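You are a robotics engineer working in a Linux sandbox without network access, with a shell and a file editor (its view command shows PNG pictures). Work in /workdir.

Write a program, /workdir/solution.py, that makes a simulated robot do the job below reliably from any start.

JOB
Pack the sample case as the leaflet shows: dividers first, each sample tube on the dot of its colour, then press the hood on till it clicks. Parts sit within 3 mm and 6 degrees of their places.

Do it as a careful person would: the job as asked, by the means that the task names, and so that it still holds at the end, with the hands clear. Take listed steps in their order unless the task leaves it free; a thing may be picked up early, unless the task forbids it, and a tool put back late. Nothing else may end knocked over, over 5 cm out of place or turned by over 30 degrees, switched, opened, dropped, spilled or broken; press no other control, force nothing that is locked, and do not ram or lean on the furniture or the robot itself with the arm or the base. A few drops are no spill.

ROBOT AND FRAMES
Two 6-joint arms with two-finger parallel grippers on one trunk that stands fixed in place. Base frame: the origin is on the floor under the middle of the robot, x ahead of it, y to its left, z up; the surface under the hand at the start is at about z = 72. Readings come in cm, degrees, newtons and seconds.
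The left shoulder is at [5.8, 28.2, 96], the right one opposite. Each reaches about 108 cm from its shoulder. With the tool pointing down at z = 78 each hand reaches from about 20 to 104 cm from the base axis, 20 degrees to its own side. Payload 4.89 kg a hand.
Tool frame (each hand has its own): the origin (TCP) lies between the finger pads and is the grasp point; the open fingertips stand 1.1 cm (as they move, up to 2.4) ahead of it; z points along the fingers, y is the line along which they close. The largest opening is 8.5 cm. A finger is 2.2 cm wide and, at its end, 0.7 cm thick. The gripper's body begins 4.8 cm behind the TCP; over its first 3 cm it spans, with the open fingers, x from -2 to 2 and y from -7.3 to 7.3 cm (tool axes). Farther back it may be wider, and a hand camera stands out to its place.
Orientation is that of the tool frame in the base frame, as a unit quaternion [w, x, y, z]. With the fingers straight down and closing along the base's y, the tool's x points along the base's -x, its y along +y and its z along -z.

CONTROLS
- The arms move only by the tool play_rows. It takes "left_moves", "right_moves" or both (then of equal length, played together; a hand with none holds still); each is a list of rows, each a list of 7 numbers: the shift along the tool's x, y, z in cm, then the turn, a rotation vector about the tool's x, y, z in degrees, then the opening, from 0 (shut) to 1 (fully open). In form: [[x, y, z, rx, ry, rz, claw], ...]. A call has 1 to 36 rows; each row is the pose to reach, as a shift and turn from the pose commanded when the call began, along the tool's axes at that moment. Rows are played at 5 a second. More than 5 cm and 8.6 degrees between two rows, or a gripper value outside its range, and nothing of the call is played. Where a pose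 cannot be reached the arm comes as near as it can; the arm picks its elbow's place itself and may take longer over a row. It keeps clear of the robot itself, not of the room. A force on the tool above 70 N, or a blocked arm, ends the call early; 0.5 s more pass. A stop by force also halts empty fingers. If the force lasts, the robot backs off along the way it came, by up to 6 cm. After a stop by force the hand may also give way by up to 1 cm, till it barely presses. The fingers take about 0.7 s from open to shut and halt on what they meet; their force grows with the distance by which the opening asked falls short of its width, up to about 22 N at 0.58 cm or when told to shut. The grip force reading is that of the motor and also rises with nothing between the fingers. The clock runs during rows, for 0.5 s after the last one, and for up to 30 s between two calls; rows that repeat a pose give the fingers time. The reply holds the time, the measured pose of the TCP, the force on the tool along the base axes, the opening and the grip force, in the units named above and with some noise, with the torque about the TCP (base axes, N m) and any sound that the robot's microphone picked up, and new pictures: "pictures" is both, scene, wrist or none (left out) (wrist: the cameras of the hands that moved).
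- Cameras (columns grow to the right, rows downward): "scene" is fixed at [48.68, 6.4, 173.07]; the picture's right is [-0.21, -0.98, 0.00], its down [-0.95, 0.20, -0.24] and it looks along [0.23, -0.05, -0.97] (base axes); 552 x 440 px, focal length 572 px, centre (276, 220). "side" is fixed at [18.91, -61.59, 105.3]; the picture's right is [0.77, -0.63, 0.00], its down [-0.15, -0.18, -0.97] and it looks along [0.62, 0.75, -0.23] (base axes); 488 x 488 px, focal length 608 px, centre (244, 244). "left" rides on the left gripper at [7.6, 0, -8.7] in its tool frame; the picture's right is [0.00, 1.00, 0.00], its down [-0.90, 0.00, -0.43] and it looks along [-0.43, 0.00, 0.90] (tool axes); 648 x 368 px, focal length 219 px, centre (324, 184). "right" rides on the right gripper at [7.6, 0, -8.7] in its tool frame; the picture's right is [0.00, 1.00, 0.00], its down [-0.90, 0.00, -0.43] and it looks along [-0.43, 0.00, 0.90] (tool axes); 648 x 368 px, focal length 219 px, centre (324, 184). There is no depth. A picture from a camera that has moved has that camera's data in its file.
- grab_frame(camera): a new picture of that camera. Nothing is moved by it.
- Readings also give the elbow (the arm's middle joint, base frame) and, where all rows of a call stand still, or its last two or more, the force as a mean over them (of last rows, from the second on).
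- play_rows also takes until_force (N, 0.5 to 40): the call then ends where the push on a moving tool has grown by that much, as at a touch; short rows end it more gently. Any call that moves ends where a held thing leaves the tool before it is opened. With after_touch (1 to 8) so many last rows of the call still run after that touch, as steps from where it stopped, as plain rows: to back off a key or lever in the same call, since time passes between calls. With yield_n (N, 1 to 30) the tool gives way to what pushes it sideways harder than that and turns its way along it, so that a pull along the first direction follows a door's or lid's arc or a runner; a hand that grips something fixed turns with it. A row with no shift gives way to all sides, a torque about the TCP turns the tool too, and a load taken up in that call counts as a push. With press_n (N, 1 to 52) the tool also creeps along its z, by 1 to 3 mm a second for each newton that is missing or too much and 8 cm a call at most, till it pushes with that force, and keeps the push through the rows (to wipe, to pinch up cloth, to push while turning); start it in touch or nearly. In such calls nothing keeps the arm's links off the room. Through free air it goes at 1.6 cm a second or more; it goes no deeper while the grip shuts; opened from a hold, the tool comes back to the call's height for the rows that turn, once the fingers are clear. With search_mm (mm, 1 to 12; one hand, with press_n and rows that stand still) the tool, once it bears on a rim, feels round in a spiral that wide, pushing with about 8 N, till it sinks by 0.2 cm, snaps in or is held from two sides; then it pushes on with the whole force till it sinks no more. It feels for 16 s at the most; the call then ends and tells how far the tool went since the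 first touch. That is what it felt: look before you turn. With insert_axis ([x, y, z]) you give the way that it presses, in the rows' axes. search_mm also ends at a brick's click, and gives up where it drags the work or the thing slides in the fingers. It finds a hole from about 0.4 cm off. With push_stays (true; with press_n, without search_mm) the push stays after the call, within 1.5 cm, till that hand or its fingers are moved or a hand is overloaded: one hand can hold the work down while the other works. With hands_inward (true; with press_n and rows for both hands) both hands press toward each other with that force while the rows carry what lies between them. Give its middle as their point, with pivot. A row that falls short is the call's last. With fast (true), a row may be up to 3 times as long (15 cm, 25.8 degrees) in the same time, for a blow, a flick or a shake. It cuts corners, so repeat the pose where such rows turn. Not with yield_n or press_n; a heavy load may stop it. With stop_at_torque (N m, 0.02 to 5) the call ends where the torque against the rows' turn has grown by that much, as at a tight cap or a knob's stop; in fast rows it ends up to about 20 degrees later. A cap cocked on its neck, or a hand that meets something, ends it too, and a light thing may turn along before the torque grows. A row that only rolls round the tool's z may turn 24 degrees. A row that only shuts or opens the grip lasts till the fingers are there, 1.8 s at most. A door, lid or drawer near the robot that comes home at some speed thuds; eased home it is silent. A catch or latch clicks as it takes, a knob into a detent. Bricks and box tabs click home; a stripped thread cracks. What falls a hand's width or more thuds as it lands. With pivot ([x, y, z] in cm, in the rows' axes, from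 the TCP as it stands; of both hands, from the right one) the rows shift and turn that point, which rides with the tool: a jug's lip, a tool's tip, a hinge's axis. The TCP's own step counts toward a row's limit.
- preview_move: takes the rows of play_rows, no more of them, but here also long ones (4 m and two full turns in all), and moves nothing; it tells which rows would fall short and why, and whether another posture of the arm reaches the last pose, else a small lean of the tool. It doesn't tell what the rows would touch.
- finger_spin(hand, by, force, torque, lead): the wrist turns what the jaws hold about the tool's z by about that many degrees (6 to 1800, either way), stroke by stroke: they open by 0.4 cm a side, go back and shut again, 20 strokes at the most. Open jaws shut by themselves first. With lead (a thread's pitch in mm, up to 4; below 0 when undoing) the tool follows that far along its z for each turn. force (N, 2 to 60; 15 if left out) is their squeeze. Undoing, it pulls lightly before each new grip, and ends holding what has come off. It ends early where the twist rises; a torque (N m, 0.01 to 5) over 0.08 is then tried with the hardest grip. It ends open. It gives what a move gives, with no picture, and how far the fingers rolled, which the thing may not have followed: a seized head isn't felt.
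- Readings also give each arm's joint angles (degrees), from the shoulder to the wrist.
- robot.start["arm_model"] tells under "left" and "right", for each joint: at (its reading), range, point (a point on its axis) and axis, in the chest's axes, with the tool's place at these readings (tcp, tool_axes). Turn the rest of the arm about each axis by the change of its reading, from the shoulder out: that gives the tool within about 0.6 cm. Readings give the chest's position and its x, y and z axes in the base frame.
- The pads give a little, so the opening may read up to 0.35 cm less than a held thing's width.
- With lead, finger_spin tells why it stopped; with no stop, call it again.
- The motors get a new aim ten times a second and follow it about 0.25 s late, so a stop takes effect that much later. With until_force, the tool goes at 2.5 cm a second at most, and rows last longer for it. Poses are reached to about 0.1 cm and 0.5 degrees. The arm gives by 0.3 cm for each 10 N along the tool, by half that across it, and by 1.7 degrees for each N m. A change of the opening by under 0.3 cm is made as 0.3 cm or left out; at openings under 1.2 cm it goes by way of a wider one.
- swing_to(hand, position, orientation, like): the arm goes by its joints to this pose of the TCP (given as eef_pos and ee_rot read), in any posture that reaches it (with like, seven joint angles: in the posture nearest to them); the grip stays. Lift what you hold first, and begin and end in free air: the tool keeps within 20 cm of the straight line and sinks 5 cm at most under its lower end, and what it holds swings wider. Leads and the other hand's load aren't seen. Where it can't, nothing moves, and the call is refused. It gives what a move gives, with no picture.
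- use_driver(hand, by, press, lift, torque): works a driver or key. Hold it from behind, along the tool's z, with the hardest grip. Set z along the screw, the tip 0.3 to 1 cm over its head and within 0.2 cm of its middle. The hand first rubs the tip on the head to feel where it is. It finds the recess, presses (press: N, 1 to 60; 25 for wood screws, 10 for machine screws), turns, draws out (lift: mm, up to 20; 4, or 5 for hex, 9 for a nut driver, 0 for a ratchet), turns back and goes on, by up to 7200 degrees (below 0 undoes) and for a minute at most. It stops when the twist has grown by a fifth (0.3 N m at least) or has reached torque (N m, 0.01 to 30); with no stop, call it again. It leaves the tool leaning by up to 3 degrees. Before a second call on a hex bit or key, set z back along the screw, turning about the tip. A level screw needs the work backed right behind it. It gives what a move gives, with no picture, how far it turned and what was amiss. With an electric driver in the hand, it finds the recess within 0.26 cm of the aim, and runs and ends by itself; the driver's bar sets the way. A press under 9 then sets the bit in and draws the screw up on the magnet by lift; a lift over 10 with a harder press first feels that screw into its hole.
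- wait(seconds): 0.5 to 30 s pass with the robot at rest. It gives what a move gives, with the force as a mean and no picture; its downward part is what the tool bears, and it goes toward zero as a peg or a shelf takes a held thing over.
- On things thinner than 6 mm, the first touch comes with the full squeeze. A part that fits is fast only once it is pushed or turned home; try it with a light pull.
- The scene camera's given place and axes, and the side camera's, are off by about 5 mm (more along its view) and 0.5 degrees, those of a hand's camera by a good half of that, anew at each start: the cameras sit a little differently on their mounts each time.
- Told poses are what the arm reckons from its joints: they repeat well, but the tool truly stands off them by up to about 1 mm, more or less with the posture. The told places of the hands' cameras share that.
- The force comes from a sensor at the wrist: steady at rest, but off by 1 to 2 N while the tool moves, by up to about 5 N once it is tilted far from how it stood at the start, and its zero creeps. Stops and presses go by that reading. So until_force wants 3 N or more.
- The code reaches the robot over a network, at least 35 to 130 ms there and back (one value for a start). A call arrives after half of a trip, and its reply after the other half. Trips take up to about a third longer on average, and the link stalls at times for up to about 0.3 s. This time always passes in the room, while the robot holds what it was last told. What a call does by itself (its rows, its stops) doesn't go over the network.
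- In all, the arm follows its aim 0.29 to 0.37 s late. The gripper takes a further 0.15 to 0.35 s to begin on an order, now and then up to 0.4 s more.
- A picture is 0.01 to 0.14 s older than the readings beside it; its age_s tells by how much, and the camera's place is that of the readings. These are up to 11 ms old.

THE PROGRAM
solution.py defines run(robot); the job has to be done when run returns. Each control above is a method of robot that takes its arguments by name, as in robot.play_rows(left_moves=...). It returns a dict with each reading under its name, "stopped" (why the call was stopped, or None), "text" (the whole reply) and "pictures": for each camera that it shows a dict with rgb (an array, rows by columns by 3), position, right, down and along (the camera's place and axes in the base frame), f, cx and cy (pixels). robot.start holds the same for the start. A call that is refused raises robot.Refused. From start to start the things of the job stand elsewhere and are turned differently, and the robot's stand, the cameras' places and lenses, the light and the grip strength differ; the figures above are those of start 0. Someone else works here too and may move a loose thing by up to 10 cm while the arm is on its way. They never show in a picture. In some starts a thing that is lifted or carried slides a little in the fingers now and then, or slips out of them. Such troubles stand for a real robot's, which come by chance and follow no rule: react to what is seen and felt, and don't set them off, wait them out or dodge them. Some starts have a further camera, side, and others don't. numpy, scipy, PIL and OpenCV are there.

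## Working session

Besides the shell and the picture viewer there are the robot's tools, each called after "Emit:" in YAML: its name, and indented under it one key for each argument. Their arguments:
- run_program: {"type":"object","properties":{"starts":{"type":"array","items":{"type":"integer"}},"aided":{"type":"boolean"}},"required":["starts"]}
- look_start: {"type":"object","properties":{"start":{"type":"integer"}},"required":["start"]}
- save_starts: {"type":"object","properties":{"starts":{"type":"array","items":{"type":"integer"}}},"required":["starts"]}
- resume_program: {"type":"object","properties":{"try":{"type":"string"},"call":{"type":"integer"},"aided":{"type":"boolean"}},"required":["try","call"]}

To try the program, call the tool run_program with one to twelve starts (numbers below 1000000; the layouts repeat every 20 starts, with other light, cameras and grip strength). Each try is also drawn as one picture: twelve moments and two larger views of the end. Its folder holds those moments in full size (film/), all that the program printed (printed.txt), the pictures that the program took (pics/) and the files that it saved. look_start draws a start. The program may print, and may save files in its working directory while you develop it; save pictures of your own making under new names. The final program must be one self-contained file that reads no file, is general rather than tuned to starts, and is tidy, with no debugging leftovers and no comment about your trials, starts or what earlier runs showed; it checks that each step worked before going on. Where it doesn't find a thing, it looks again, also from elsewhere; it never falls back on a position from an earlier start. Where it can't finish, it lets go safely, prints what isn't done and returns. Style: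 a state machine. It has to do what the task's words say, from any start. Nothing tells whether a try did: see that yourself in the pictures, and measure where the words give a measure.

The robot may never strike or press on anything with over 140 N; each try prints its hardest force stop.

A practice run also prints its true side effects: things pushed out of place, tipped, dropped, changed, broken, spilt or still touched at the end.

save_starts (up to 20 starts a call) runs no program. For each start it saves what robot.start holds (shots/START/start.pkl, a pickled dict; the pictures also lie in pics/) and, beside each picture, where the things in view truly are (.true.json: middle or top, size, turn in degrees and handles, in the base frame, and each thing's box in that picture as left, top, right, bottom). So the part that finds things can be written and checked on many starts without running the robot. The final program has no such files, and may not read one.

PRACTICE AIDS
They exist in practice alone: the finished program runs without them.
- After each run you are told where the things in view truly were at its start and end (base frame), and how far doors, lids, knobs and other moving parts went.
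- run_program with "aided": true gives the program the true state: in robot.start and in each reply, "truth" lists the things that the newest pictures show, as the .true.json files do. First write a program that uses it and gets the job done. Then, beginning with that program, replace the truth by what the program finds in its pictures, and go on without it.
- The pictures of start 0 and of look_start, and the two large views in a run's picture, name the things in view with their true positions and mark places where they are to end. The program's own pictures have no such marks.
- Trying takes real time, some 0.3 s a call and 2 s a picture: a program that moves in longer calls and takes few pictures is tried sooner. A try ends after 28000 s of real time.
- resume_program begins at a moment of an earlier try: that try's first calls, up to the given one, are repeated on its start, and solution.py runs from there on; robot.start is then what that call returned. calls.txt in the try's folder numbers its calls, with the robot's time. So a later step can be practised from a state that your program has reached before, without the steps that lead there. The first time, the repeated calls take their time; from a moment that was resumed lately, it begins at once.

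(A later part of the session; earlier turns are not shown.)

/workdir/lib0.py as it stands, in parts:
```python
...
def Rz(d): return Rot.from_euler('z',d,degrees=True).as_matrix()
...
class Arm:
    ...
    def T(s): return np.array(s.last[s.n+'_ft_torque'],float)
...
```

View /workdir/tmp/a.png

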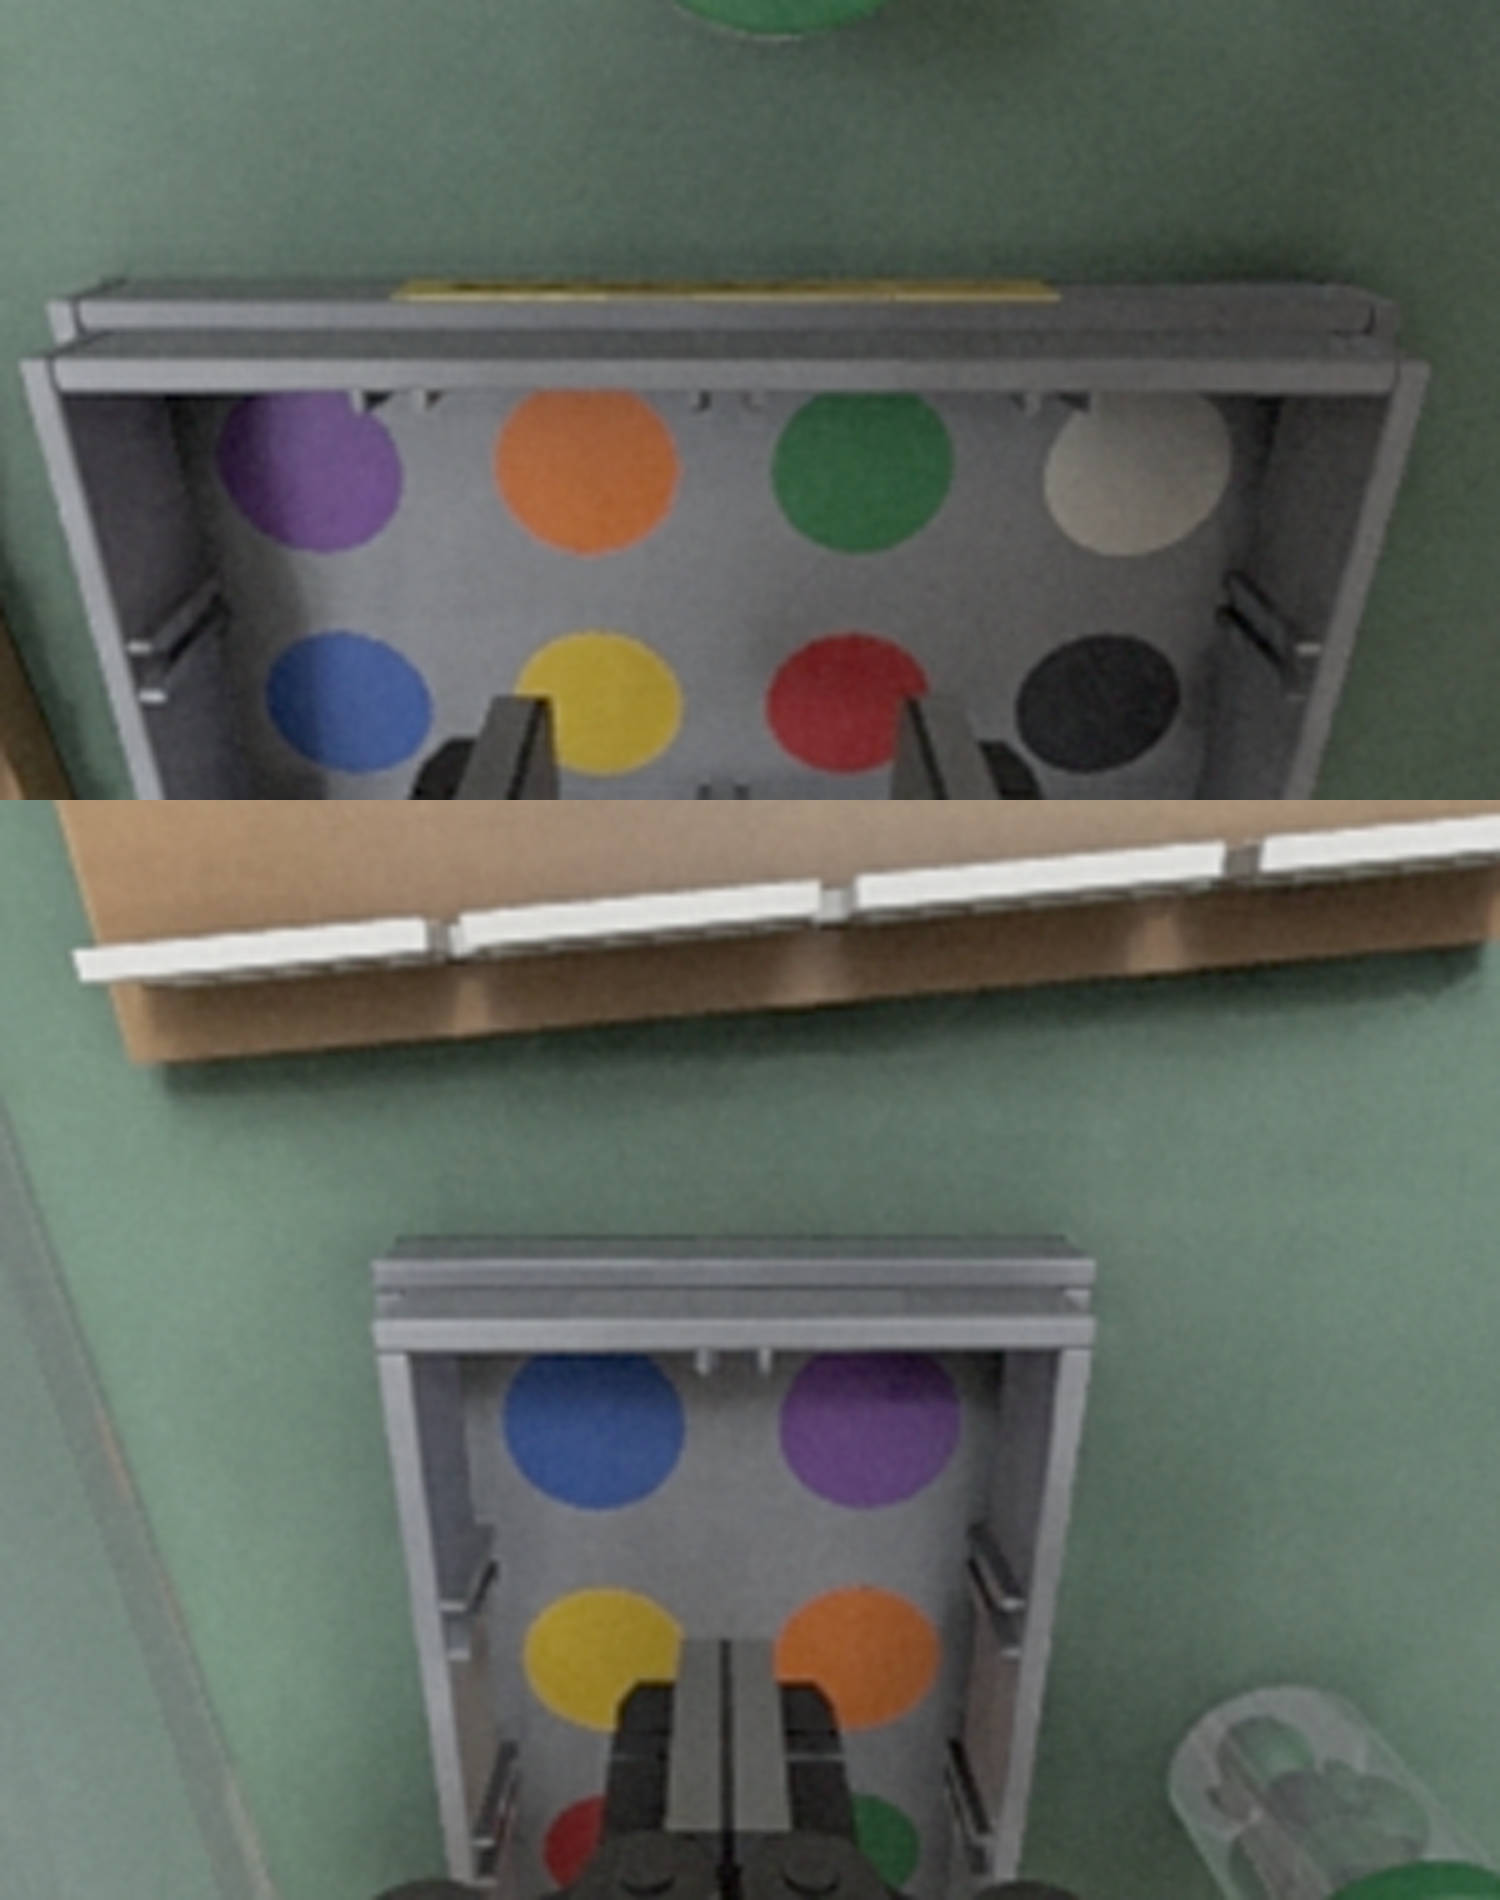

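View /workdir/tmp/b.png

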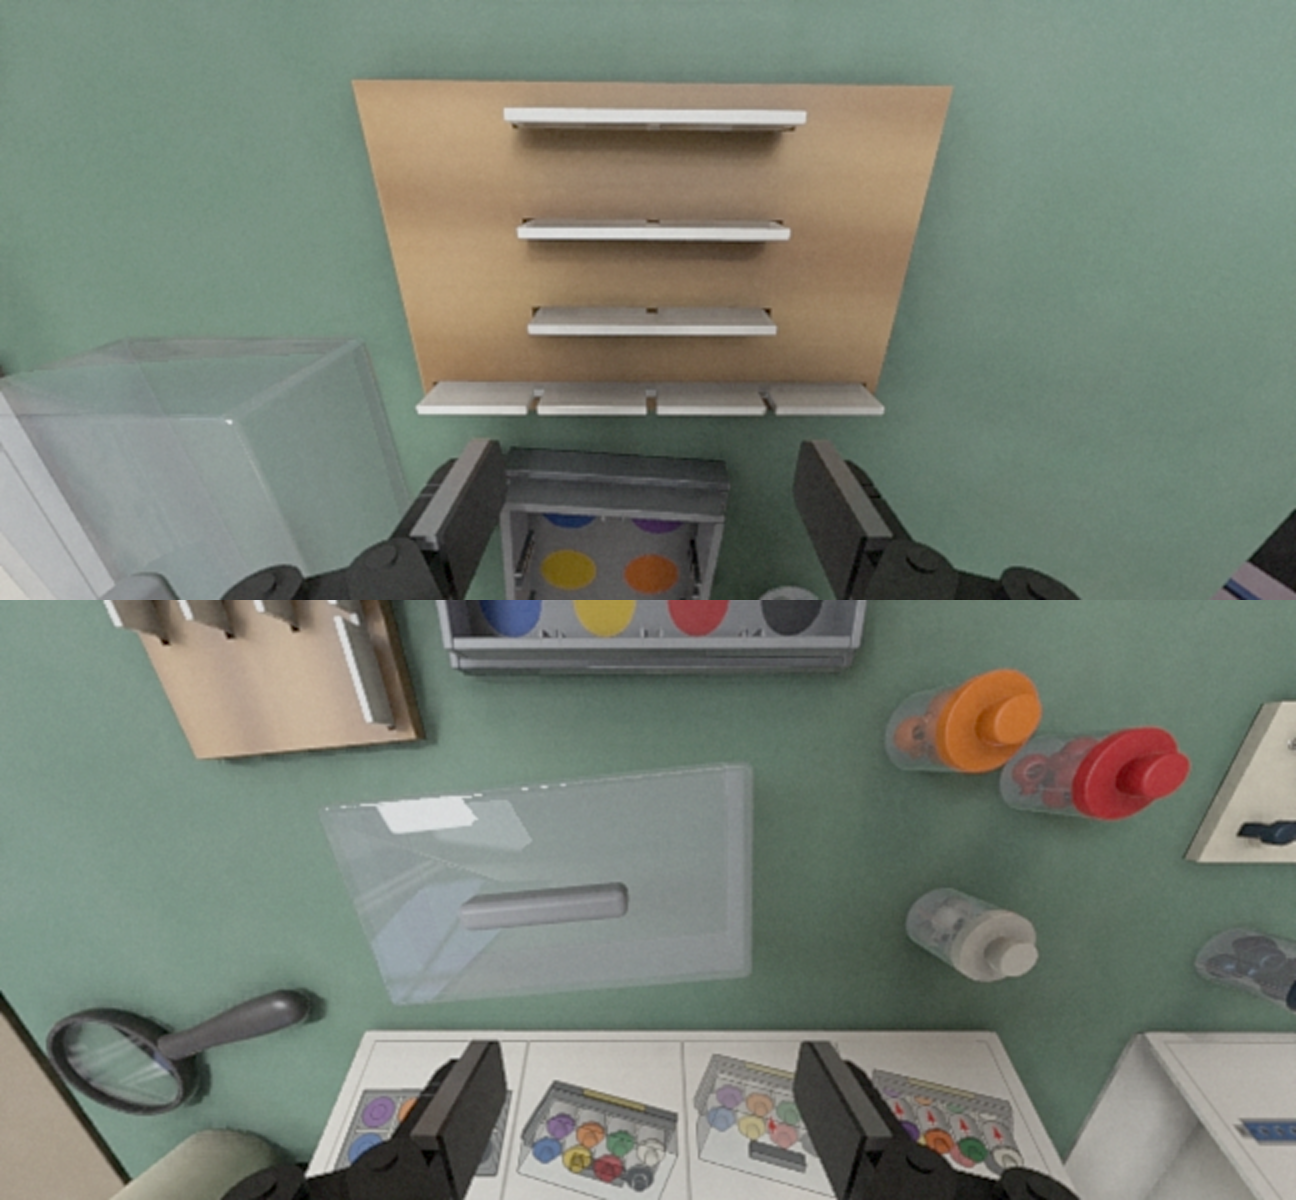

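```bash
cd /workdir; cat > ba0.py <<'E'
import pickle,cv2,numpy as np
from scipy.optimize import least_squares
from scipy.ndimage import map_coordinates, gaussian_filter1d
from lib0 import *
log=pickle.load(open('runs/002_start0/log.pkl','rb'))
def cam(l,m):
    pic=l['pic']; Rc=np.array([pic['right'],pic['down'],pic['along']]).T
    return pic['position']+Rc@m[:3], Rc@Rot.from_rotvec(m[3:6]).as_matrix()
def proj(l,m,X,k=0,df=0):
    c,R=cam(l,m); q=(X-c)@R; pic=l['pic']
    u=q[...,:2]/q[...,2:]
    u=u*(1+k*(u**2).sum(-1,keepdims=True))
    return u*(pic['f']+df)+[pic['cx']-.5,pic['cy']-.5]
th=np.arange(32)*np.pi/16
def pts(g):
    x,y,yaw,z,pa,pb,r=g
    P=np.array([[(i-1.5)*pa+r*np.cos(t),(j-.5)*pb+r*np.sin(t),0] for i in range(4) for j in range(2) for t in th])
    return P@Rz(yaw).T+[x,y,z]
if __name__=='__main__':
  v=np.r_[np.zeros(6),67.8,-2,-89,72.4,4.1,4.1,1.35,0,0]
  use=[3,4,5,6,7,8,9]
  for it,rng in enumerate([9,6,4,3,2.5]):
    obs=[]
    for i in use:
        l=log[i]; img=l['pic']['rgb'].astype(float)
        g=v[6:13].copy(); U=proj(l,v[:6],pts(g),v[13],v[14]); g[6]+=.01; N=proj(l,v[:6],pts(g),v[13],v[14])-U; N/=np.linalg.norm(N,axis=1,keepdims=True)
        s=np.arange(-rng-1,rng+1.01,.25); Q=U[:,None]+s[None,:,None]*N[:,None]
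        pr=np.stack([map_coordinates(img[...,c],[Q[...,1],Q[...,0]],order=1) for c in range(3)],-1)
        G=np.linalg.norm(gaussian_filter1d(pr,3,axis=1,order=1),axis=2)
        k=G[:,4:-4].argmax(1)+4; a=np.arange(len(k)); d=.5*(G[a,k-1]-G[a,k+1])/(G[a,k-1]-2*G[a,k]+G[a,k+1]-1e-9)
        E=U+N*(s[k]+.25*np.clip(d,-1,1))[:,None]; ok=G[a,k]>2
        obs.append((l,E,N,ok))
    def res(v):
        r=[((proj(l,v[:6],pts(v[6:13]),v[13],v[14])-E)*N).sum(1)[ok] for l,E,N,ok in obs]
        return np.r_[np.concatenate(r),v[:3]/.5,v[3:6]/.01,v[13]*(1e4 if it<4 else 0),v[14]*(100 if it<4 else 0)]
    o=least_squares(res,v,loss='cauchy',f_scale=1.0 if it<2 else .3,x_scale='jac'); v=o.x
    print(np.round(v,4),np.median(abs(o.fun)))
    if it==3: np.save('tmp/v0.npy',v)
  for l,E,N,ok in obs:
    r=((proj(l,v[:6],pts(v[6:13]),v[13],v[14])-E)*N).sum(1)[ok]; print(l['tag'],np.median(abs(r)))
    pic=l['pic']; print('   ',l['R'].T@(pic['position']-l['p']), l['R'].T@pic['along'], l['R'].T@pic['right'])
E
python3 ba0.py
```

```text
[-6.35000e-02 -1.56000e-02 -7.85600e-01  5.60000e-03  3.70000e-03
 -4.50000e-03  6.78127e+01 -1.93030e+00 -8.94495e+01  7.25656e+01
  4.21070e+00  4.22090e+00  1.37790e+00  0.00000e+00 -1.00000e-04] 0.24227172637396832
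[-4.93000e-02  1.00000e-04 -7.62200e-01  6.20000e-03  3.20000e-03
 -3.80000e-03  6.78177e+01 -1.92830e+00 -8.94856e+01  7.25432e+01
  4.20190e+00  4.21180e+00  1.38530e+00  0.00000e+00 -1.00000e-04] 0.18033578511309795
[-6.31000e-02  1.74000e-02 -7.45100e-01  7.00000e-03  3.80000e-03
 -4.00000e-03  6.78205e+01 -1.93010e+00 -8.94601e+01  7.25501e+01
  4.19950e+00  4.20200e+00  1.38250e+00  0.00000e+00 -0.00000e+00] 0.16227299644471588
[-6.25000e-02  2.06000e-02 -7.42700e-01  7.10000e-03  3.80000e-03
 -4.10000e-03  6.78210e+01 -1.93030e+00 -8.94593e+01  7.25506e+01
  4.19890e+00  4.20130e+00  1.38230e+00  0.00000e+00 -0.00000e+00] 0.1562719137956477
[-6.37000e-02  1.43000e-02 -7.07500e-01  6.90000e-03  3.90000e-03
 -4.20000e-03  6.78195e+01 -1.92910e+00 -8.94516e+01  7.25452e+01
  4.20030e+00  4.20370e+00  1.38240e+00  1.12000e-02 -6.68300e-01] 0.15662572659390206
case_hi 0.16036886207925952
    [ 7.65264342 -0.07093135 -8.60564451] [-4.29192486e-01 -3.50736096e-04  9.03164291e-01] [0.0015984  1.000002   0.00119881]
case 0.1597298615713014
    [ 7.65276443 -0.04552885 -8.62557382] [-0.42909434 -0.00111133  0.90326277] [-1.3999930e-06  1.0000028e+00  1.3000070e-03]
case_top 0.11513703361499503
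    [ 7.6469497  -0.08184423 -8.62575573] [-4.30172881e-01 -2.56418299e-04  9.02690715e-01] [9.83963876e-04 1.00003586e+00 7.46271186e-04]
case_top 0.15779256026599225
    [ 7.69363325 -0.08       -8.61127212] [-4.30157060e-01  1.00000000e-04  9.02781986e-01] [1.31047921e-03 1.00000000e+00 5.02637283e-04]
case_lo 0.1815451124830038
    [ 7.68063423 -0.04855746 -8.62      ] [-4.30214233e-01  5.83430665e-05  9.02700000e-01] [-9.00099198e-04  1.00002480e+00 -5.00000000e-04]
case_90 0.1492005098382142
    [ 7.66737611 -0.09640822 -8.62075687] [-4.30235397e-01  6.20486332e-04  9.02711177e-01] [ 4.67633445e-04  1.00002209e+00 -4.09109343e-04]
case_90 0.194239163422717
    [ 7.66777171 -0.04222829 -8.65080307] [-0.42942305  0.00097695  0.90310781] [ 9.97068118e-05  9.99999707e-01 -9.14568185e-04]
```

```bash
cd /workdir; cat > ba1.py <<'E'
from ba0 import *
v=np.load('tmp/v0.npy'); m=v[:6]
def edges(l,P,D,rng,pol=0):
    img=l['pic']['rgb'].astype(float)
    U=proj(l,m,P); T=proj(l,m,P+.01*D)-U; T/=np.linalg.norm(T,axis=1,keepdims=True); N=np.c_[-T[:,1],T[:,0]]
    s=np.arange(-rng-1,rng+1.01,.25); Q=U[:,None]+s[None,:,None]*N[:,None]
    pr=np.stack([map_coordinates(img[...,c],[Q[...,1],Q[...,0]],order=1) for c in range(3)],-1)
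    G=np.linalg.norm(gaussian_filter1d(pr,3,axis=1,order=1),axis=2)
    k=G[:,4:-4].argmax(1)+4; a=np.arange(len(k)); d=.5*(G[a,k-1]-G[a,k+1])/(G[a,k-1]-2*G[a,k]+G[a,k+1]-1e-9)
    return U+N*(s[k]+.25*np.clip(d,-1,1))[:,None],N,(G[a,k]>1.5)&(U>3).all(1)&(U<[645,365]).all(1)
def fit(model,g,use,rngs=(4,3,2,1.5)):
    for rng in rngs:
        P,D=model(g); obs=[(log[i],)+edges(log[i],P,D,rng) for i in use]
        f=lambda g:np.concatenate([((proj(l,m,model(g)[0])-E)*N).sum(1)[ok] for l,E,N,ok in obs])
        o=least_squares(f,g,loss='cauchy',f_scale=.4); g=o.x
    print(np.round(g,3),np.median(abs(o.fun)),len(o.fun)); return g
def rect(x,y,yaw,z,a,b,n=20):
    t=np.linspace(-.9,.9,n); o=np.ones(n); Z=0*o
    P=np.vstack([np.c_[t*a,o*b,Z],np.c_[t*a,-o*b,Z],np.c_[o*a,t*b,Z],np.c_[-o*a,t*b,Z]])
    D=np.repeat([[1,0,0],[1,0,0],[0,1,0],[0,1,0]],n,0)
    return P@Rz(yaw).T+[x,y,z],D@Rz(yaw).T
def circ(x,y,z,r):
    return np.c_[x+r*np.cos(th),y+r*np.sin(th),z+0*th],np.c_[-np.sin(th),np.cos(th),0*th]
def topview(i,x,y,yaw,z,w,h,s=50,g=.7):
    X,Y=np.meshgrid(np.arange(-w*s,w*s+1)/s,-np.arange(-h*s,h*s+1)/s)
    U=proj(log[i],m,np.stack([X,Y,0*X],-1)@Rz(yaw).T+[x,y,z]).astype(np.float32)
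    return (255*(cv2.remap(log[i]['pic']['rgb'][...,::-1].copy(),U[...,0],U[...,1],cv2.INTER_CUBIC)/255.)**g).astype(np.uint8)
if __name__=='__main__':
    c=v[6:9]
    print('rim outer z,a,b'); fit(lambda g:rect(*c,*g),np.array([75.1,8.65,4.45]),[3,4,5,6,7,8,9],(3,2,1.5))
    print('rim inner'); fit(lambda g:rect(*c,*g),np.array([75.1,8.3,4.1]),[3,4,5,6,7,8,9],(3,2,1.5))
    for nm,g in [('long',[66.8,-15.1,5,75,8.2,.15]),('s1',[67,-18.1,5,75,4,.15]),('s2',[67.3,-21.1,5,75,4,.15]),('s3',[67.6,-24.1,5,75,4,.15])]:
        print(nm); fit(lambda g:rect(*g),np.array(g,float),[4,5,6,10,11,12],(2,1.5,1.5))
    print('rack'); fit(lambda g:rect(*g),np.array([67.2,-19.6,5,73.2,8.8,5.5]),[5,6,10,11,12])
    print('hood top'); fit(lambda g:rect(*g),np.array([82.1,-6.4,-84,78.6,9,4.8]),[2,3,11,10],(6,4,3,2))
    for x,y in[(58,-1.6),(75,11.7),(76.9,18.2)]:
        print('knob'); fit(lambda g:circ(*g),np.array([x,y,78.6,.8]),[2,3,4,5,6,8])
        print('cap'); fit(lambda g:circ(*g),np.array([x,y,77.5,1.8]),[2,3,4,5,6,8])
    a=topview(6,*c,75.1,10,5.5,70)
    for x in np.arange(-10,10.1,1): cv2.line(a,(int(700+x*70),0),(int(700+x*70),20),(0,0,255),1)
    cv2.imwrite('tmp/a.png',a)
E
python3 ba1.py
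```

```text
rim outer z,a,b
[75.09   8.64   4.436] 0.14152409544855918 498
rim inner
[75.106  8.267  4.063] 0.19875583344424894 507
long
[ 66.865 -15.088   5.06   75.03    8.197   0.159] 0.14199925839610233 447
s1
[ 67.123 -18.078   5.105  75.028   4.008   0.159] 0.13776068988198753 480
s2
[ 67.384 -21.07    5.104  75.025   4.001   0.161] 0.1507729759613638 480
s3
[ 67.653 -24.069   5.059  75.007   4.01    0.156] 0.16433642631444406 480
rack
[ 67.27  -19.579   5.032  73.228   8.82    5.513] 0.22288311999827742 358
hood top
[ 82.177  -6.341 -84.334  78.125   8.93    4.793] 0.3316644885784621 224
knob
[58.056 -1.569 78.532  0.771] 0.2614939475461146 140
cap
[58.011 -1.558 77.151  1.783] 0.29213344972916644 139
knob
[75.056 11.741 78.544  0.836] 0.2598745411352902 128
cap
[75.053 11.716 77.173  1.806] 0.35163741841475393 122
knob
[76.951 18.272 78.535  0.834] 0.2169524416545741 131
cap
[76.94  18.253 77.165  1.782] 0.19171362630077463 125
```

View /workdir/tmp/a.png

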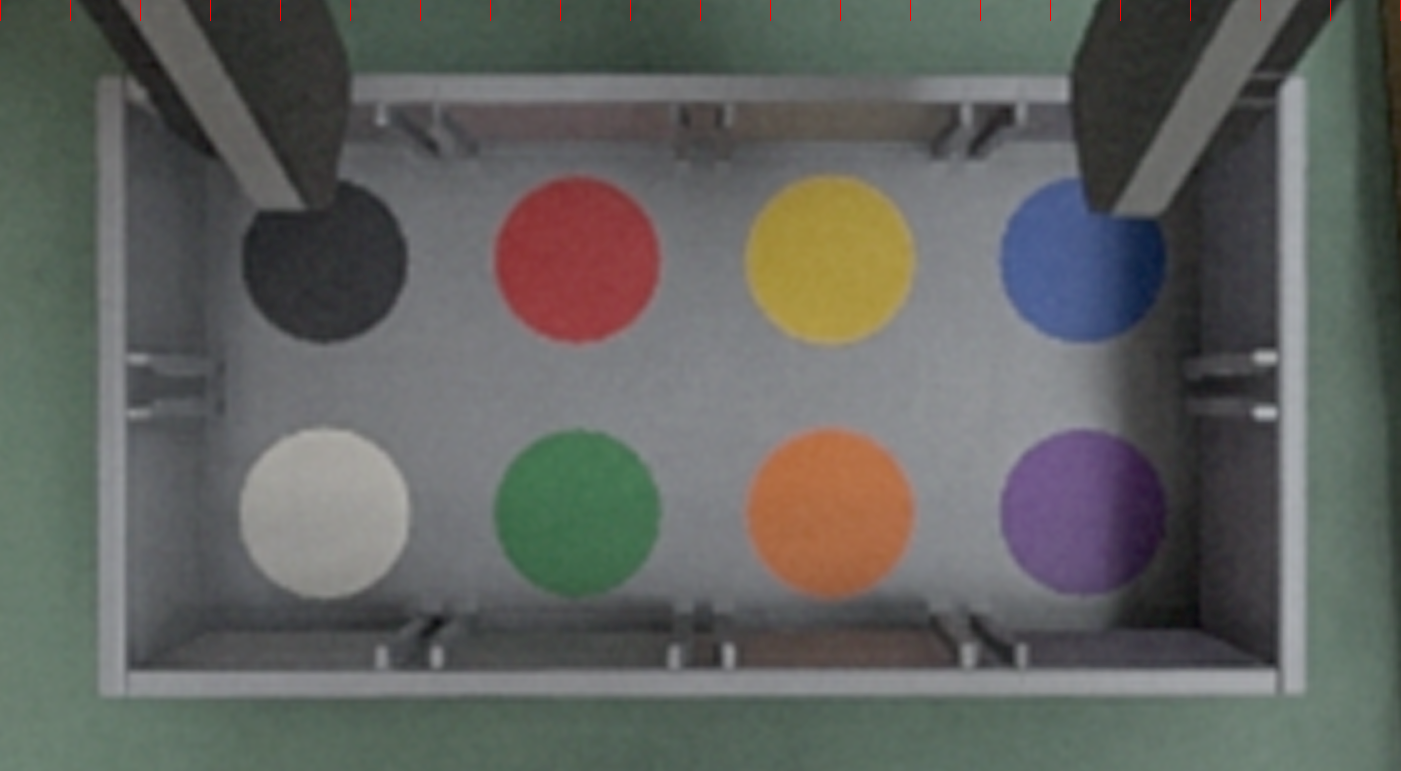

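```bash
cd /workdir
cat > proto_core.py <<'E'
import numpy as np, pickle, cv2
from scipy.optimize import least_squares
from scipy.ndimage import map_coordinates, gaussian_filter1d
from scipy.spatial.transform import Rotation as Rot
np.set_printoptions(precision=3,suppress=True,linewidth=160)
def qR(q): return Rot.from_quat([q[1],q[2],q[3],q[0]]).as_matrix()
def Rz(d): return Rot.from_euler('z',d,degrees=True).as_matrix()
DOWN=np.diag([-1.,1.,-1.])
def down(yaw,pitch=0,roll=0): return Rz(yaw)@DOWN@Rot.from_euler('y',pitch,degrees=True).as_matrix()@Rot.from_euler('x',roll,degrees=True).as_matrix()
def wrap(a,p=360): return (a+p/2)%p-p/2
LOG=[]
class Arm:
    def __init__(s,robot,name):
        s.r=robot;s.n=name;s.last=robot.start;s.open=min(1,robot.start[name+'_finger_gap']/8.5); s.m=np.zeros(6)
    p=property(lambda s:np.array(s.last[s.n+'_eef_pos'],float))
    R=property(lambda s:qR(s.last[s.n+'_ee_rot']))
    F=property(lambda s:np.array(s.last[s.n+'_contact_force'],float))
    T=property(lambda s:np.array(s.last[s.n+'_ft_torque'],float))
    gap=property(lambda s:s.last[s.n+'_finger_gap'])
    def note(s):
        extra=[l for l in s.last['text'].split('\n') if not l.startswith(('time','left_','right_','chest','right joints','left joints'))]
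        if extra or s.last['stopped']: print('      !',s.last['stopped'],extra)
    def play(s,rows,**k):
        s.last=s.r.play_rows(**{s.n+'_moves':[[float(x) for x in r] for r in rows]},**k); s.note()
        return s.last
    def go(s,p=None,R=None,o=None,step=4.,hold=1,**k):
        if o is not None: s.open=o/8.5
        d=np.zeros(3) if p is None else s.R.T@(np.array(p,float)-s.p)
        rv=np.zeros(3) if R is None else Rot.from_matrix(s.R.T@R).as_rotvec(degrees=True)
        n=int(max(1,np.ceil(np.linalg.norm(d)/step),np.ceil(np.linalg.norm(rv)/8.)))
        rows=[[*(d*i/n),*(rv*i/n),s.open] for i in range(1,n+1)]
        rows+=[rows[-1]]*hold
        return s.play(rows[:36],**k)
    def look(s,tag,p=None,R=None,o=None):
        r=s.go(p,R,o,hold=3,pictures='wrist')
        l=dict(tag=tag,hand=s.n,pic=r['pictures'][s.n],p=s.p,R=s.R,gap=s.gap,truth=r.get('truth'),arm=s.n,t=r['time'])
        LOG.append(l); return l
    def say(s,tag): print(f'{tag:14s} t={s.last["time"]:.1f} p',s.p,'gap',s.gap,'F',s.F,'T',s.T,'grip',s.last[s.n+'_grip_force'])
def cam(l,m):
    pic=l['pic']; Rc=np.array([pic['right'],pic['down'],pic['along']]).T
    return pic['position']+Rc@m[:3], Rc@Rot.from_rotvec(m[3:6]).as_matrix()
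def proj(l,m,X):
    c,R=cam(l,m); q=(X-c)@R; pic=l['pic']
    return q[...,:2]/q[...,2:]*pic['f']+[pic['cx']-.5,pic['cy']-.5]
def edges(l,m,P,D,rng,pol=0):
    img=l['pic']['rgb'].astype(float)
    U=proj(l,m,P); T=proj(l,m,P+.01*D)-U; T/=np.linalg.norm(T,axis=1,keepdims=True); N=np.c_[-T[:,1],T[:,0]]
    s=np.arange(-rng-1,rng+1.01,.25); Q=U[:,None]+s[None,:,None]*N[:,None]
    pr=np.stack([map_coordinates(img[...,c],[Q[...,1],Q[...,0]],order=1) for c in range(3)],-1)
    g=gaussian_filter1d(pr,3,axis=1,order=1)
    G=np.linalg.norm(g,axis=2) if not pol else -g.sum(2)/1.7
    k=G[:,4:-4].argmax(1)+4; a=np.arange(len(k)); d=.5*(G[a,k-1]-G[a,k+1])/(G[a,k-1]-2*G[a,k]+G[a,k+1]-1e-9)
    return U+N*(s[k]+.25*np.clip(d,-1,1))[:,None],N,(G[a,k]>1.5)&(U>3).all(1)&(U<[645,365]).all(1)
th=np.arange(32)*np.pi/16
def rect(z,a,b,n=20):
    t=np.linspace(-.9,.9,n); o=np.ones(n)
    P=np.vstack([np.c_[t*a,o*b,o*z],np.c_[t*a,-o*b,o*z],np.c_[o*a,t*b,o*z],np.c_[-o*a,t*b,o*z]])
    return P,np.repeat([[1.,0,0],[-1,0,0],[0,-1,0],[0,1,0]],n,0)
def circ(x,y,z,r): return np.c_[x+r*np.cos(th),y+r*np.sin(th),z+0*th],np.c_[np.sin(th),-np.cos(th),0*th]
def cat(*ms): return np.vstack([m[0] for m in ms]),np.vstack([m[1] for m in ms])
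DOTS=cat(*[circ((i-1.5)*4.2,(j-.5)*4.2,.53,1.385) for i in range(4) for j in range(2)])
RIM=rect(3.1,8.64,4.44,30)
def place(M,g): return M[0]@Rz(g[2]).T+[g[0],g[1],72+(g[3] if len(g)>3 else 0)],M[1]@Rz(g[2]).T
def fit(M,g,views,m,rngs=(4,3,2,1.5),pol=0):
    g=np.array(g,float); g0=g.copy()
    for rng in rngs:
        obs=[(l,)+edges(l,m,*place(M,g),rng,pol) for l in views]
        f=lambda g:np.concatenate([((proj(l,m,place(M,g)[0])-E)*N).sum(1)[ok] for l,E,N,ok in obs]+[(g-g0)*.1])
        o=least_squares(f,g,loss='cauchy',f_scale=.4); g=o.x
    return g
def calibrate(A,g):
    views=[]; b=20 if A.n=='right' else -20
    for yaw,z,pit in [(b,88,0),(b-70,82,0),(b+70,82,0),(b,81,22)]:
        R=down(yaw,pit); views.append(A.look('cal',np.r_[g[:2],z]-(R@[1,0,0])*[1,1,0]*(0 if pit==0 else 1),R,8.5))
        g=truth(views[-1],'sample case',g)
    v=np.r_[A.m,g[:3],0]
    for it,rng in enumerate([9,6,4,3,2]):
        M=DOTS if it<3 else cat(DOTS,RIM)
        obs=[(l,)+edges(l,v[:6],*place(M,v[6:]),rng) for l in views]
        f=lambda v:np.concatenate([((proj(l,v[:6],place(M,v[6:])[0])-E)*N).sum(1)[ok] for l,E,N,ok in obs]+[v[:3]/.5,v[3:6]/.01])
        o=least_squares(f,v,loss='cauchy',f_scale=1. if it<2 else .3,x_scale='jac'); v=o.x
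    print('calib',A.n,v,np.median(abs(o.fun))); A.m=v[:6]; return v[6:9]
def truth(l,name,near=None):
    T=l['truth']; T=T['things'] if isinstance(T,dict) else T
    c=[np.r_[t['centre'][:2],t['yaw']] for t in T if t['name']==name]
    if near is None: return c
    return min(c,key=lambda g:np.linalg.norm(g[:2]-near[:2])) if c else near
def tshow(l,name,near):
    T=l['truth']; T=T['things'] if isinstance(T,dict) else T
    c=[t for t in T if t['name']==name]
    if not c: print('     truth none'); return
    t=min(c,key=lambda t:np.linalg.norm(np.array(t['centre'][:2])-near[:2]))
    print('     truth',name,t['centre'],'yaw',t['yaw'],'tilt',t['tilt'],t['foot_top_z'],'rel tool',l['R'].T@(t['centre']-l['p']))
E
cat > proto_run.py <<'E'
def fine(A,p,R):
    for i in range(3):
        e=np.linalg.norm(A.p-p); a=np.degrees(Rot.from_matrix(A.R.T@R).magnitude())
        if e<.02 and a<.15: break
        A.go(p,R,hold=2)
    print('     fine',i,A.p-p,a)
def run(robot):
    try: job(robot)
    finally: pickle.dump(LOG,open('log.pkl','wb'))
def job(robot):
    A=Arm(robot,'right'); L=Arm(robot,'left'); S=robot.start
    L.go([50,50,102],down(0)); A.last=L.last
    case=truth(S,'sample case')[0]; divs=[('long divider',truth(S,'long divider')[0],8.2,0,0)]+[('short divider',g,4,2.05,x) for g,x in zip(truth(S,'short divider')[::-1],(0,-4.2,4.2))]
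    tubes=truth(S,'sample tube'); hood=truth(S,'case hood')[0]
    case=calibrate(A,case)
    for name,g,half,off,cx in divs:
        yaw=wrap(g[2],180)
        l=A.look('div',np.r_[g[:2],84],down(yaw),2.); g=truth(l,name,g); yaw=wrap(g[2],180)
        l=A.look('div',np.r_[g[:2],79]+Rz(yaw)@[off,0,0],down(yaw),1.8); g=truth(l,name,g)
        g=fit(rect(3,half,.15),g,[l],A.m,pol=1); print(name,g); yaw=wrap(g[2],180)
        P=np.r_[g[:2],76.2]+Rz(yaw)@[off,0,0]
        A.go(P,down(yaw),step=1); fine(A,P,down(yaw)); A.go(o=0,hold=3); A.say('gripped')
        l=A.look('held',P+[0,0,2],step=1) if 0 else A.look('held',P+[0,0,2]); A.say('lifted'); tshow(l,name,A.p)
        A.go(P+[0,0,8])
        cy=wrap(case[2]+(90 if off else 0)-15,180)+15
        tgt=lambda z:np.r_[case[:2],z]+Rz(case[2])@[cx,0,0]+Rz(cy)@[off,0,0]
        l=A.look('over',tgt(84.2),down(cy)); A.say('over'); tshow(l,name,A.p); tc=truth(l,'sample case',case)
        if np.linalg.norm(tc[:2]-case[:2])>.2: case=tc
        cy=wrap(case[2]+(90 if off else 0)-cy,180)+cy
        l=A.look('over2',tgt(79.3),down(cy)); tshow(l,name,A.p)
        case=fit(cat(DOTS,RIM),case,[l],A.m); print('case',case); cy=wrap(case[2]+(90 if off else 0)-cy,180)+cy
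        fine(A,tgt(79.3),down(cy))
        A.go(tgt(76.0),step=.5,until_force=4); A.say('down')
        if A.p[2]>76.4:
            A.play([[0,0,0,0,0,0,0]]*4,press_n=10,search_mm=3); A.say('search')
        l=A.look('in'); tshow(l,name,A.p)
        A.go(o=1.5,hold=2); l=A.look('out',A.p+[0,0,7]); tshow(l,name,A.p); case=fit(cat(DOTS,RIM),case,[l],A.m); print('case',case)
    A.go([45,-35,98],down(0)); L.last=A.last
    case=calibrate(L,case)
    cells=[(i-1.5,.5) for i in range(4)]+[(i-1.5,-.5) for i in range(4)]
    for g,c in zip(tubes,cells):
        b=np.degrees(np.arctan2(g[1]-42,g[0]-6))+8; r=np.hypot(g[1]-42,g[0]-6); lean=-max(0,(r-86)*2.5)
        R=down(b,lean); tip=R@[0,0,2.3]
        l=L.look('tube',np.r_[g[:2],84]-tip,R,3.5); g=truth(l,'sample tube',g)
        l=L.look('tube',np.r_[g[:2],80]-tip,R,3.5); g=truth(l,'sample tube',g)
        g=fit(cat(circ(0,0,6.55,.8),circ(0,0,5.15,1.8)),g,[l],L.m)
        z=77.35+1.1*np.sin(np.radians(-lean))
        L.go(np.r_[g[:2],z]-tip,R,step=1); L.go(o=0,hold=3); L.say('gripped')
        l=L.look('held',L.p+[0,0,2]); tshow(l,'sample tube',L.p); L.go(L.p+[0,0,7])
        tgt=lambda dz:np.r_[case[:2],z+dz]+Rz(case[2])@[c[0]*4.2,c[1]*4.2,0]-tip
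        l=L.look('over',tgt(9),R); L.say('over'); tshow(l,'sample tube',L.p); tc=truth(l,'sample case',case)
        if np.linalg.norm(tc[:2]-case[:2])>.2: case=tc
        L.go(tgt(3.6),R); fine(L,tgt(3.6),R); L.go(tgt(.3),step=.5,until_force=4); L.say('down')
        L.go(o=3,hold=2); l=L.look('out',L.p+[0,0,6]); tshow(l,'sample tube',L.p); tshow(l,'sample case',L.p)
    case=fit(RIM,truth(l,'sample case',case),[l],L.m); print('case',case)
    L.go([50,50,100],down(0)); A.last=L.last
    A.go(np.r_[case[:2],92],down(15))
    hy=wrap(hood[2]+90,180); r=np.hypot(hood[1]+42,hood[0]-6); lean=-max(0,(r-85)*2.5)
    l=A.look('hood',np.r_[hood[:2],88]-down(hy,lean)@[0,0,1.6],down(hy,lean),8.5); hood=truth(l,'case hood',hood); hy=wrap(hood[2]+90,180)
    l=A.look('hood',np.r_[hood[:2],82]-down(hy,lean)@[0,0,1.6],down(hy,lean),8.5); hood=truth(l,'case hood',hood); hy=wrap(hood[2]+90,180)
    R=down(hy,lean); z=78.5+1.1*np.sin(np.radians(-lean))
    A.go(np.r_[hood[:2],z]-R@[0,0,1.9],R,7.2,step=1,until_force=5); A.go(o=0,hold=3); A.say('gripped')
    l=A.look('held',A.p+[0,0,2]); tshow(l,'case hood',A.p); A.go(A.p+[0,0,7])
    cy=wrap(case[2]+90-15,180)+15; R=down(cy,lean); tgt=lambda dz:np.r_[case[:2],z+dz]-R@[0,0,1.9]
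    l=A.look('over',tgt(9),R); A.say('over'); tshow(l,'case hood',A.p); tshow(l,'sample case',A.p)
    l=A.look('over',tgt(3.8),R); fine(A,tgt(3.8),R); A.go(tgt(0),step=.5,until_force=4); A.say('down'); l=A.look('in'); tshow(l,'case hood',A.p)
    if A.p[2]>tgt(2.8)[2]:
        A.play([[0,0,0,0,0,0,0]]*4,press_n=10,search_mm=3,insert_axis=list(A.R.T@[0,0,-1])); A.say('search')
    for f in (10,20,30,40):
        A.play([[0,0,0,0,0,0,0]]*6,press_n=f,insert_axis=list(A.R.T@[0,0,-1])); A.say(f'press{f}')
        if 'click' in A.last['text']: break
    A.go(o=8,hold=2); l=A.look('out',A.p+[0,0,7]); tshow(l,'case hood',A.p); tshow(l,'sample case',A.p)
    A.go([45,-35,98],down(0))
E
cat proto_core.py proto_run.py > solution.py
```

```text
(no output)
```

Emit:
run_program:
  starts: [0]
  aided: true

```text
start 0: the program ran to its end; ended at 470 s after 221 calls; force stops 0; side effects: none; picture: runs/003_start0/film.png
truly, at the start (base frame, cm): sample case middle [67.8, -2.0, 73.5], turned -89.0 degrees; long divider middle [66.8, -15.1, 73.7], turned 5.0 degrees; short divider middle [67.6, -24.1, 73.7], turned 5.0 degrees; short divider middle [67.3, -21.1, 73.7], turned 5.0 degrees; short divider middle [67.0, -18.1, 73.7], turned 5.0 degrees; sample tube middle [87.1, 34.1, 75.3], turned 137.0 degrees; sample tube middle [76.9, 18.2, 75.3], turned 85.0 degrees; sample tube middle [62.1, 22.6, 75.3], turned -71.0 degrees; sample tube middle [54.6, 7.6, 75.3], turned -7.0 degrees; sample tube middle [84.8, 15.3, 75.3], turned -40.0 degrees; sample tube middle [58.0, -1.6, 75.3], turned 128.0 degrees; sample tube middle [75.0, 11.7, 75.3], turned -79.0 degrees; sample tube middle [53.3, 13.8, 75.3], turned -34.0 degrees; case hood middle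 [84.6, -1.9, 76.1], turned -86.0 degrees; thumb nut middle [67.0, 30.7, 72.8], turned 0.0 degrees; divider rack middle [67.2, -19.6, 72.6], turned 5.0 degrees
truly, at the end (base frame, cm): sample case middle [74.4, -1.8, 73.5], turned -91.0 degrees; long divider middle [72.3, -2.0, 74.0], turned 91.0 degrees; short divider middle [74.1, -6.5, 75.8], turned 6.0 degrees; short divider middle [74.3, 2.5, 75.0], turned -3.0 degrees; short divider middle [73.9, -1.6, 75.1], turned -7.0 degrees; sample tube middle [76.2, 4.4, 75.8], turned 146.0 degrees; sample tube middle [76.1, 0.4, 75.8], turned 95.0 degrees; sample tube middle [76.1, -4.3, 75.9], turned -79.0 degrees; sample tube middle [76.1, -8.3, 75.8], turned -12.0 degrees; sample tube middle [72.2, 4.8, 76.4], turned -30.0 degrees; sample tube middle [72.4, 0.7, 77.0], turned 118.0 degrees; sample tube middle [71.1, -3.4, 76.8], turned -91.0 degrees; sample tube middle [65.9, -7.1, 74.3], turned -153.0 degrees; case hood middle [74.5, -1.7, 80.4], turned -91.0 degrees; divider rack middle [67.0, -19.4, 72.6], turned 15.0 degrees; thumb nut middle [67.0, 30.7, 72.8], turned 0.0 degrees
s asked; the commanded pose now lies on the row's line, as far along as the tool got ["stopped in row 3 (left hand): the force on the tool changed by as much as was asked; the commanded pose now lies on the row's line, as far along as the tool got"]
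down           t=405.1 p [72.2  -7.98 82.98] gap 1.6 F [ 0.4  0.3 -0.2] T [-0.06  0.05 -0.02] grip 22.1
     truth sample tube [72.1, -7.4, 78.3] yaw -32.0 tilt 9 [74.7, 82.0] rel tool [ 0.431  0.357 10.69 ]
     truth sample case [74.4, -1.7, 73.5] yaw -91.0 tilt 0 [72.0, 75.1] rel tool [ 0.565  6.49  15.506]
case [ 74.74   -1.734 -90.515]
gripped        t=424.3 p [84.51 -1.97 80.53] gap 7.0 F [0.1 0.6 0.9] T [-0.04  0.03  0.02] grip 21.5
     truth case hood [84.8, -2.0, 78.1] yaw -88.0 tilt 0 [74.0, 82.2] rel tool [ 0.325 -0.029  4.389]
over           t=429.0 p [74.45 -1.69 89.61] gap 7.0 F [-0.2  0.5  2.9] T [-0.08  0.18  0.  ] grip 21.5
     truth case hood [74.7, -1.7, 85.2] yaw -91.0 tilt 1 [81.0, 89.4] rel tool [ 0.342 -0.019  4.404]
     truth sample case [74.4, -1.7, 73.5] yaw -91.0 tilt 0 [72.0, 75.1] rel tool [ 2.202 -0.058 15.959]
     fine 2 [ 0.218 -0.108  0.374] 0.484416318004567
      ! stopped in row 2 (right hand): the force on the tool changed by as much as was asked; the commanded pose now lies on the row's line, as far along as the tool got ["stopped in row 2 (right hand): the force on the tool changed by as much as was asked; the commanded pose now lies on the row's line, as far along as the tool got"]
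down           t=435.8 p [74.77 -1.8  84.8 ] gap 7.0 F [1.1 1.  4.6] T [-0.16  0.17  0.01] grip 21.6
     truth case hood [74.5, -1.8, 80.8] yaw -91.0 tilt 10 [75.8, 85.8] rel tool [ 0.851 -0.002  3.928]
      ! None ['the right tool went since the first touch: [-0.15, 0.09, -0.1]']
search         t=454.2 p [74.63 -1.69 84.7 ] gap 7.0 F [ 2.  -0.6  7.6] T [-0.19  0.24  0.1 ] grip 22.2
press10        t=456.1 p [74.54 -1.63 84.66] gap 7.0 F [1.2 0.  9.2] T [-0.18  0.32  0.03] grip 21.9
press20        t=458.0 p [74.63 -1.61 84.57] gap 7.0 F [ 1.2  0.3 18.4] T [-0.43  0.47  0.01] grip 21.4
press30        t=459.9 p [74.75 -1.59 84.48] gap 7.0 F [ 2.6  0.6 28.6] T [-0.57  0.5   0.04] grip 21.9
press40        t=461.8 p [74.85 -1.57 84.43] gap 7.0 F [ 2.1 -1.2 38.6] T [-0.44  0.56  0.04] grip 21.6
     truth case hood [74.5, -1.7, 80.4] yaw -91.0 tilt 15 [75.1, 85.8] rel tool [1.342 0.029 8.91 ]
     truth sample case [74.4, -1.8, 73.5] yaw -91.0 tilt 0 [72.0, 75.1] rel tool [ 2.446 -0.018 15.722]
```

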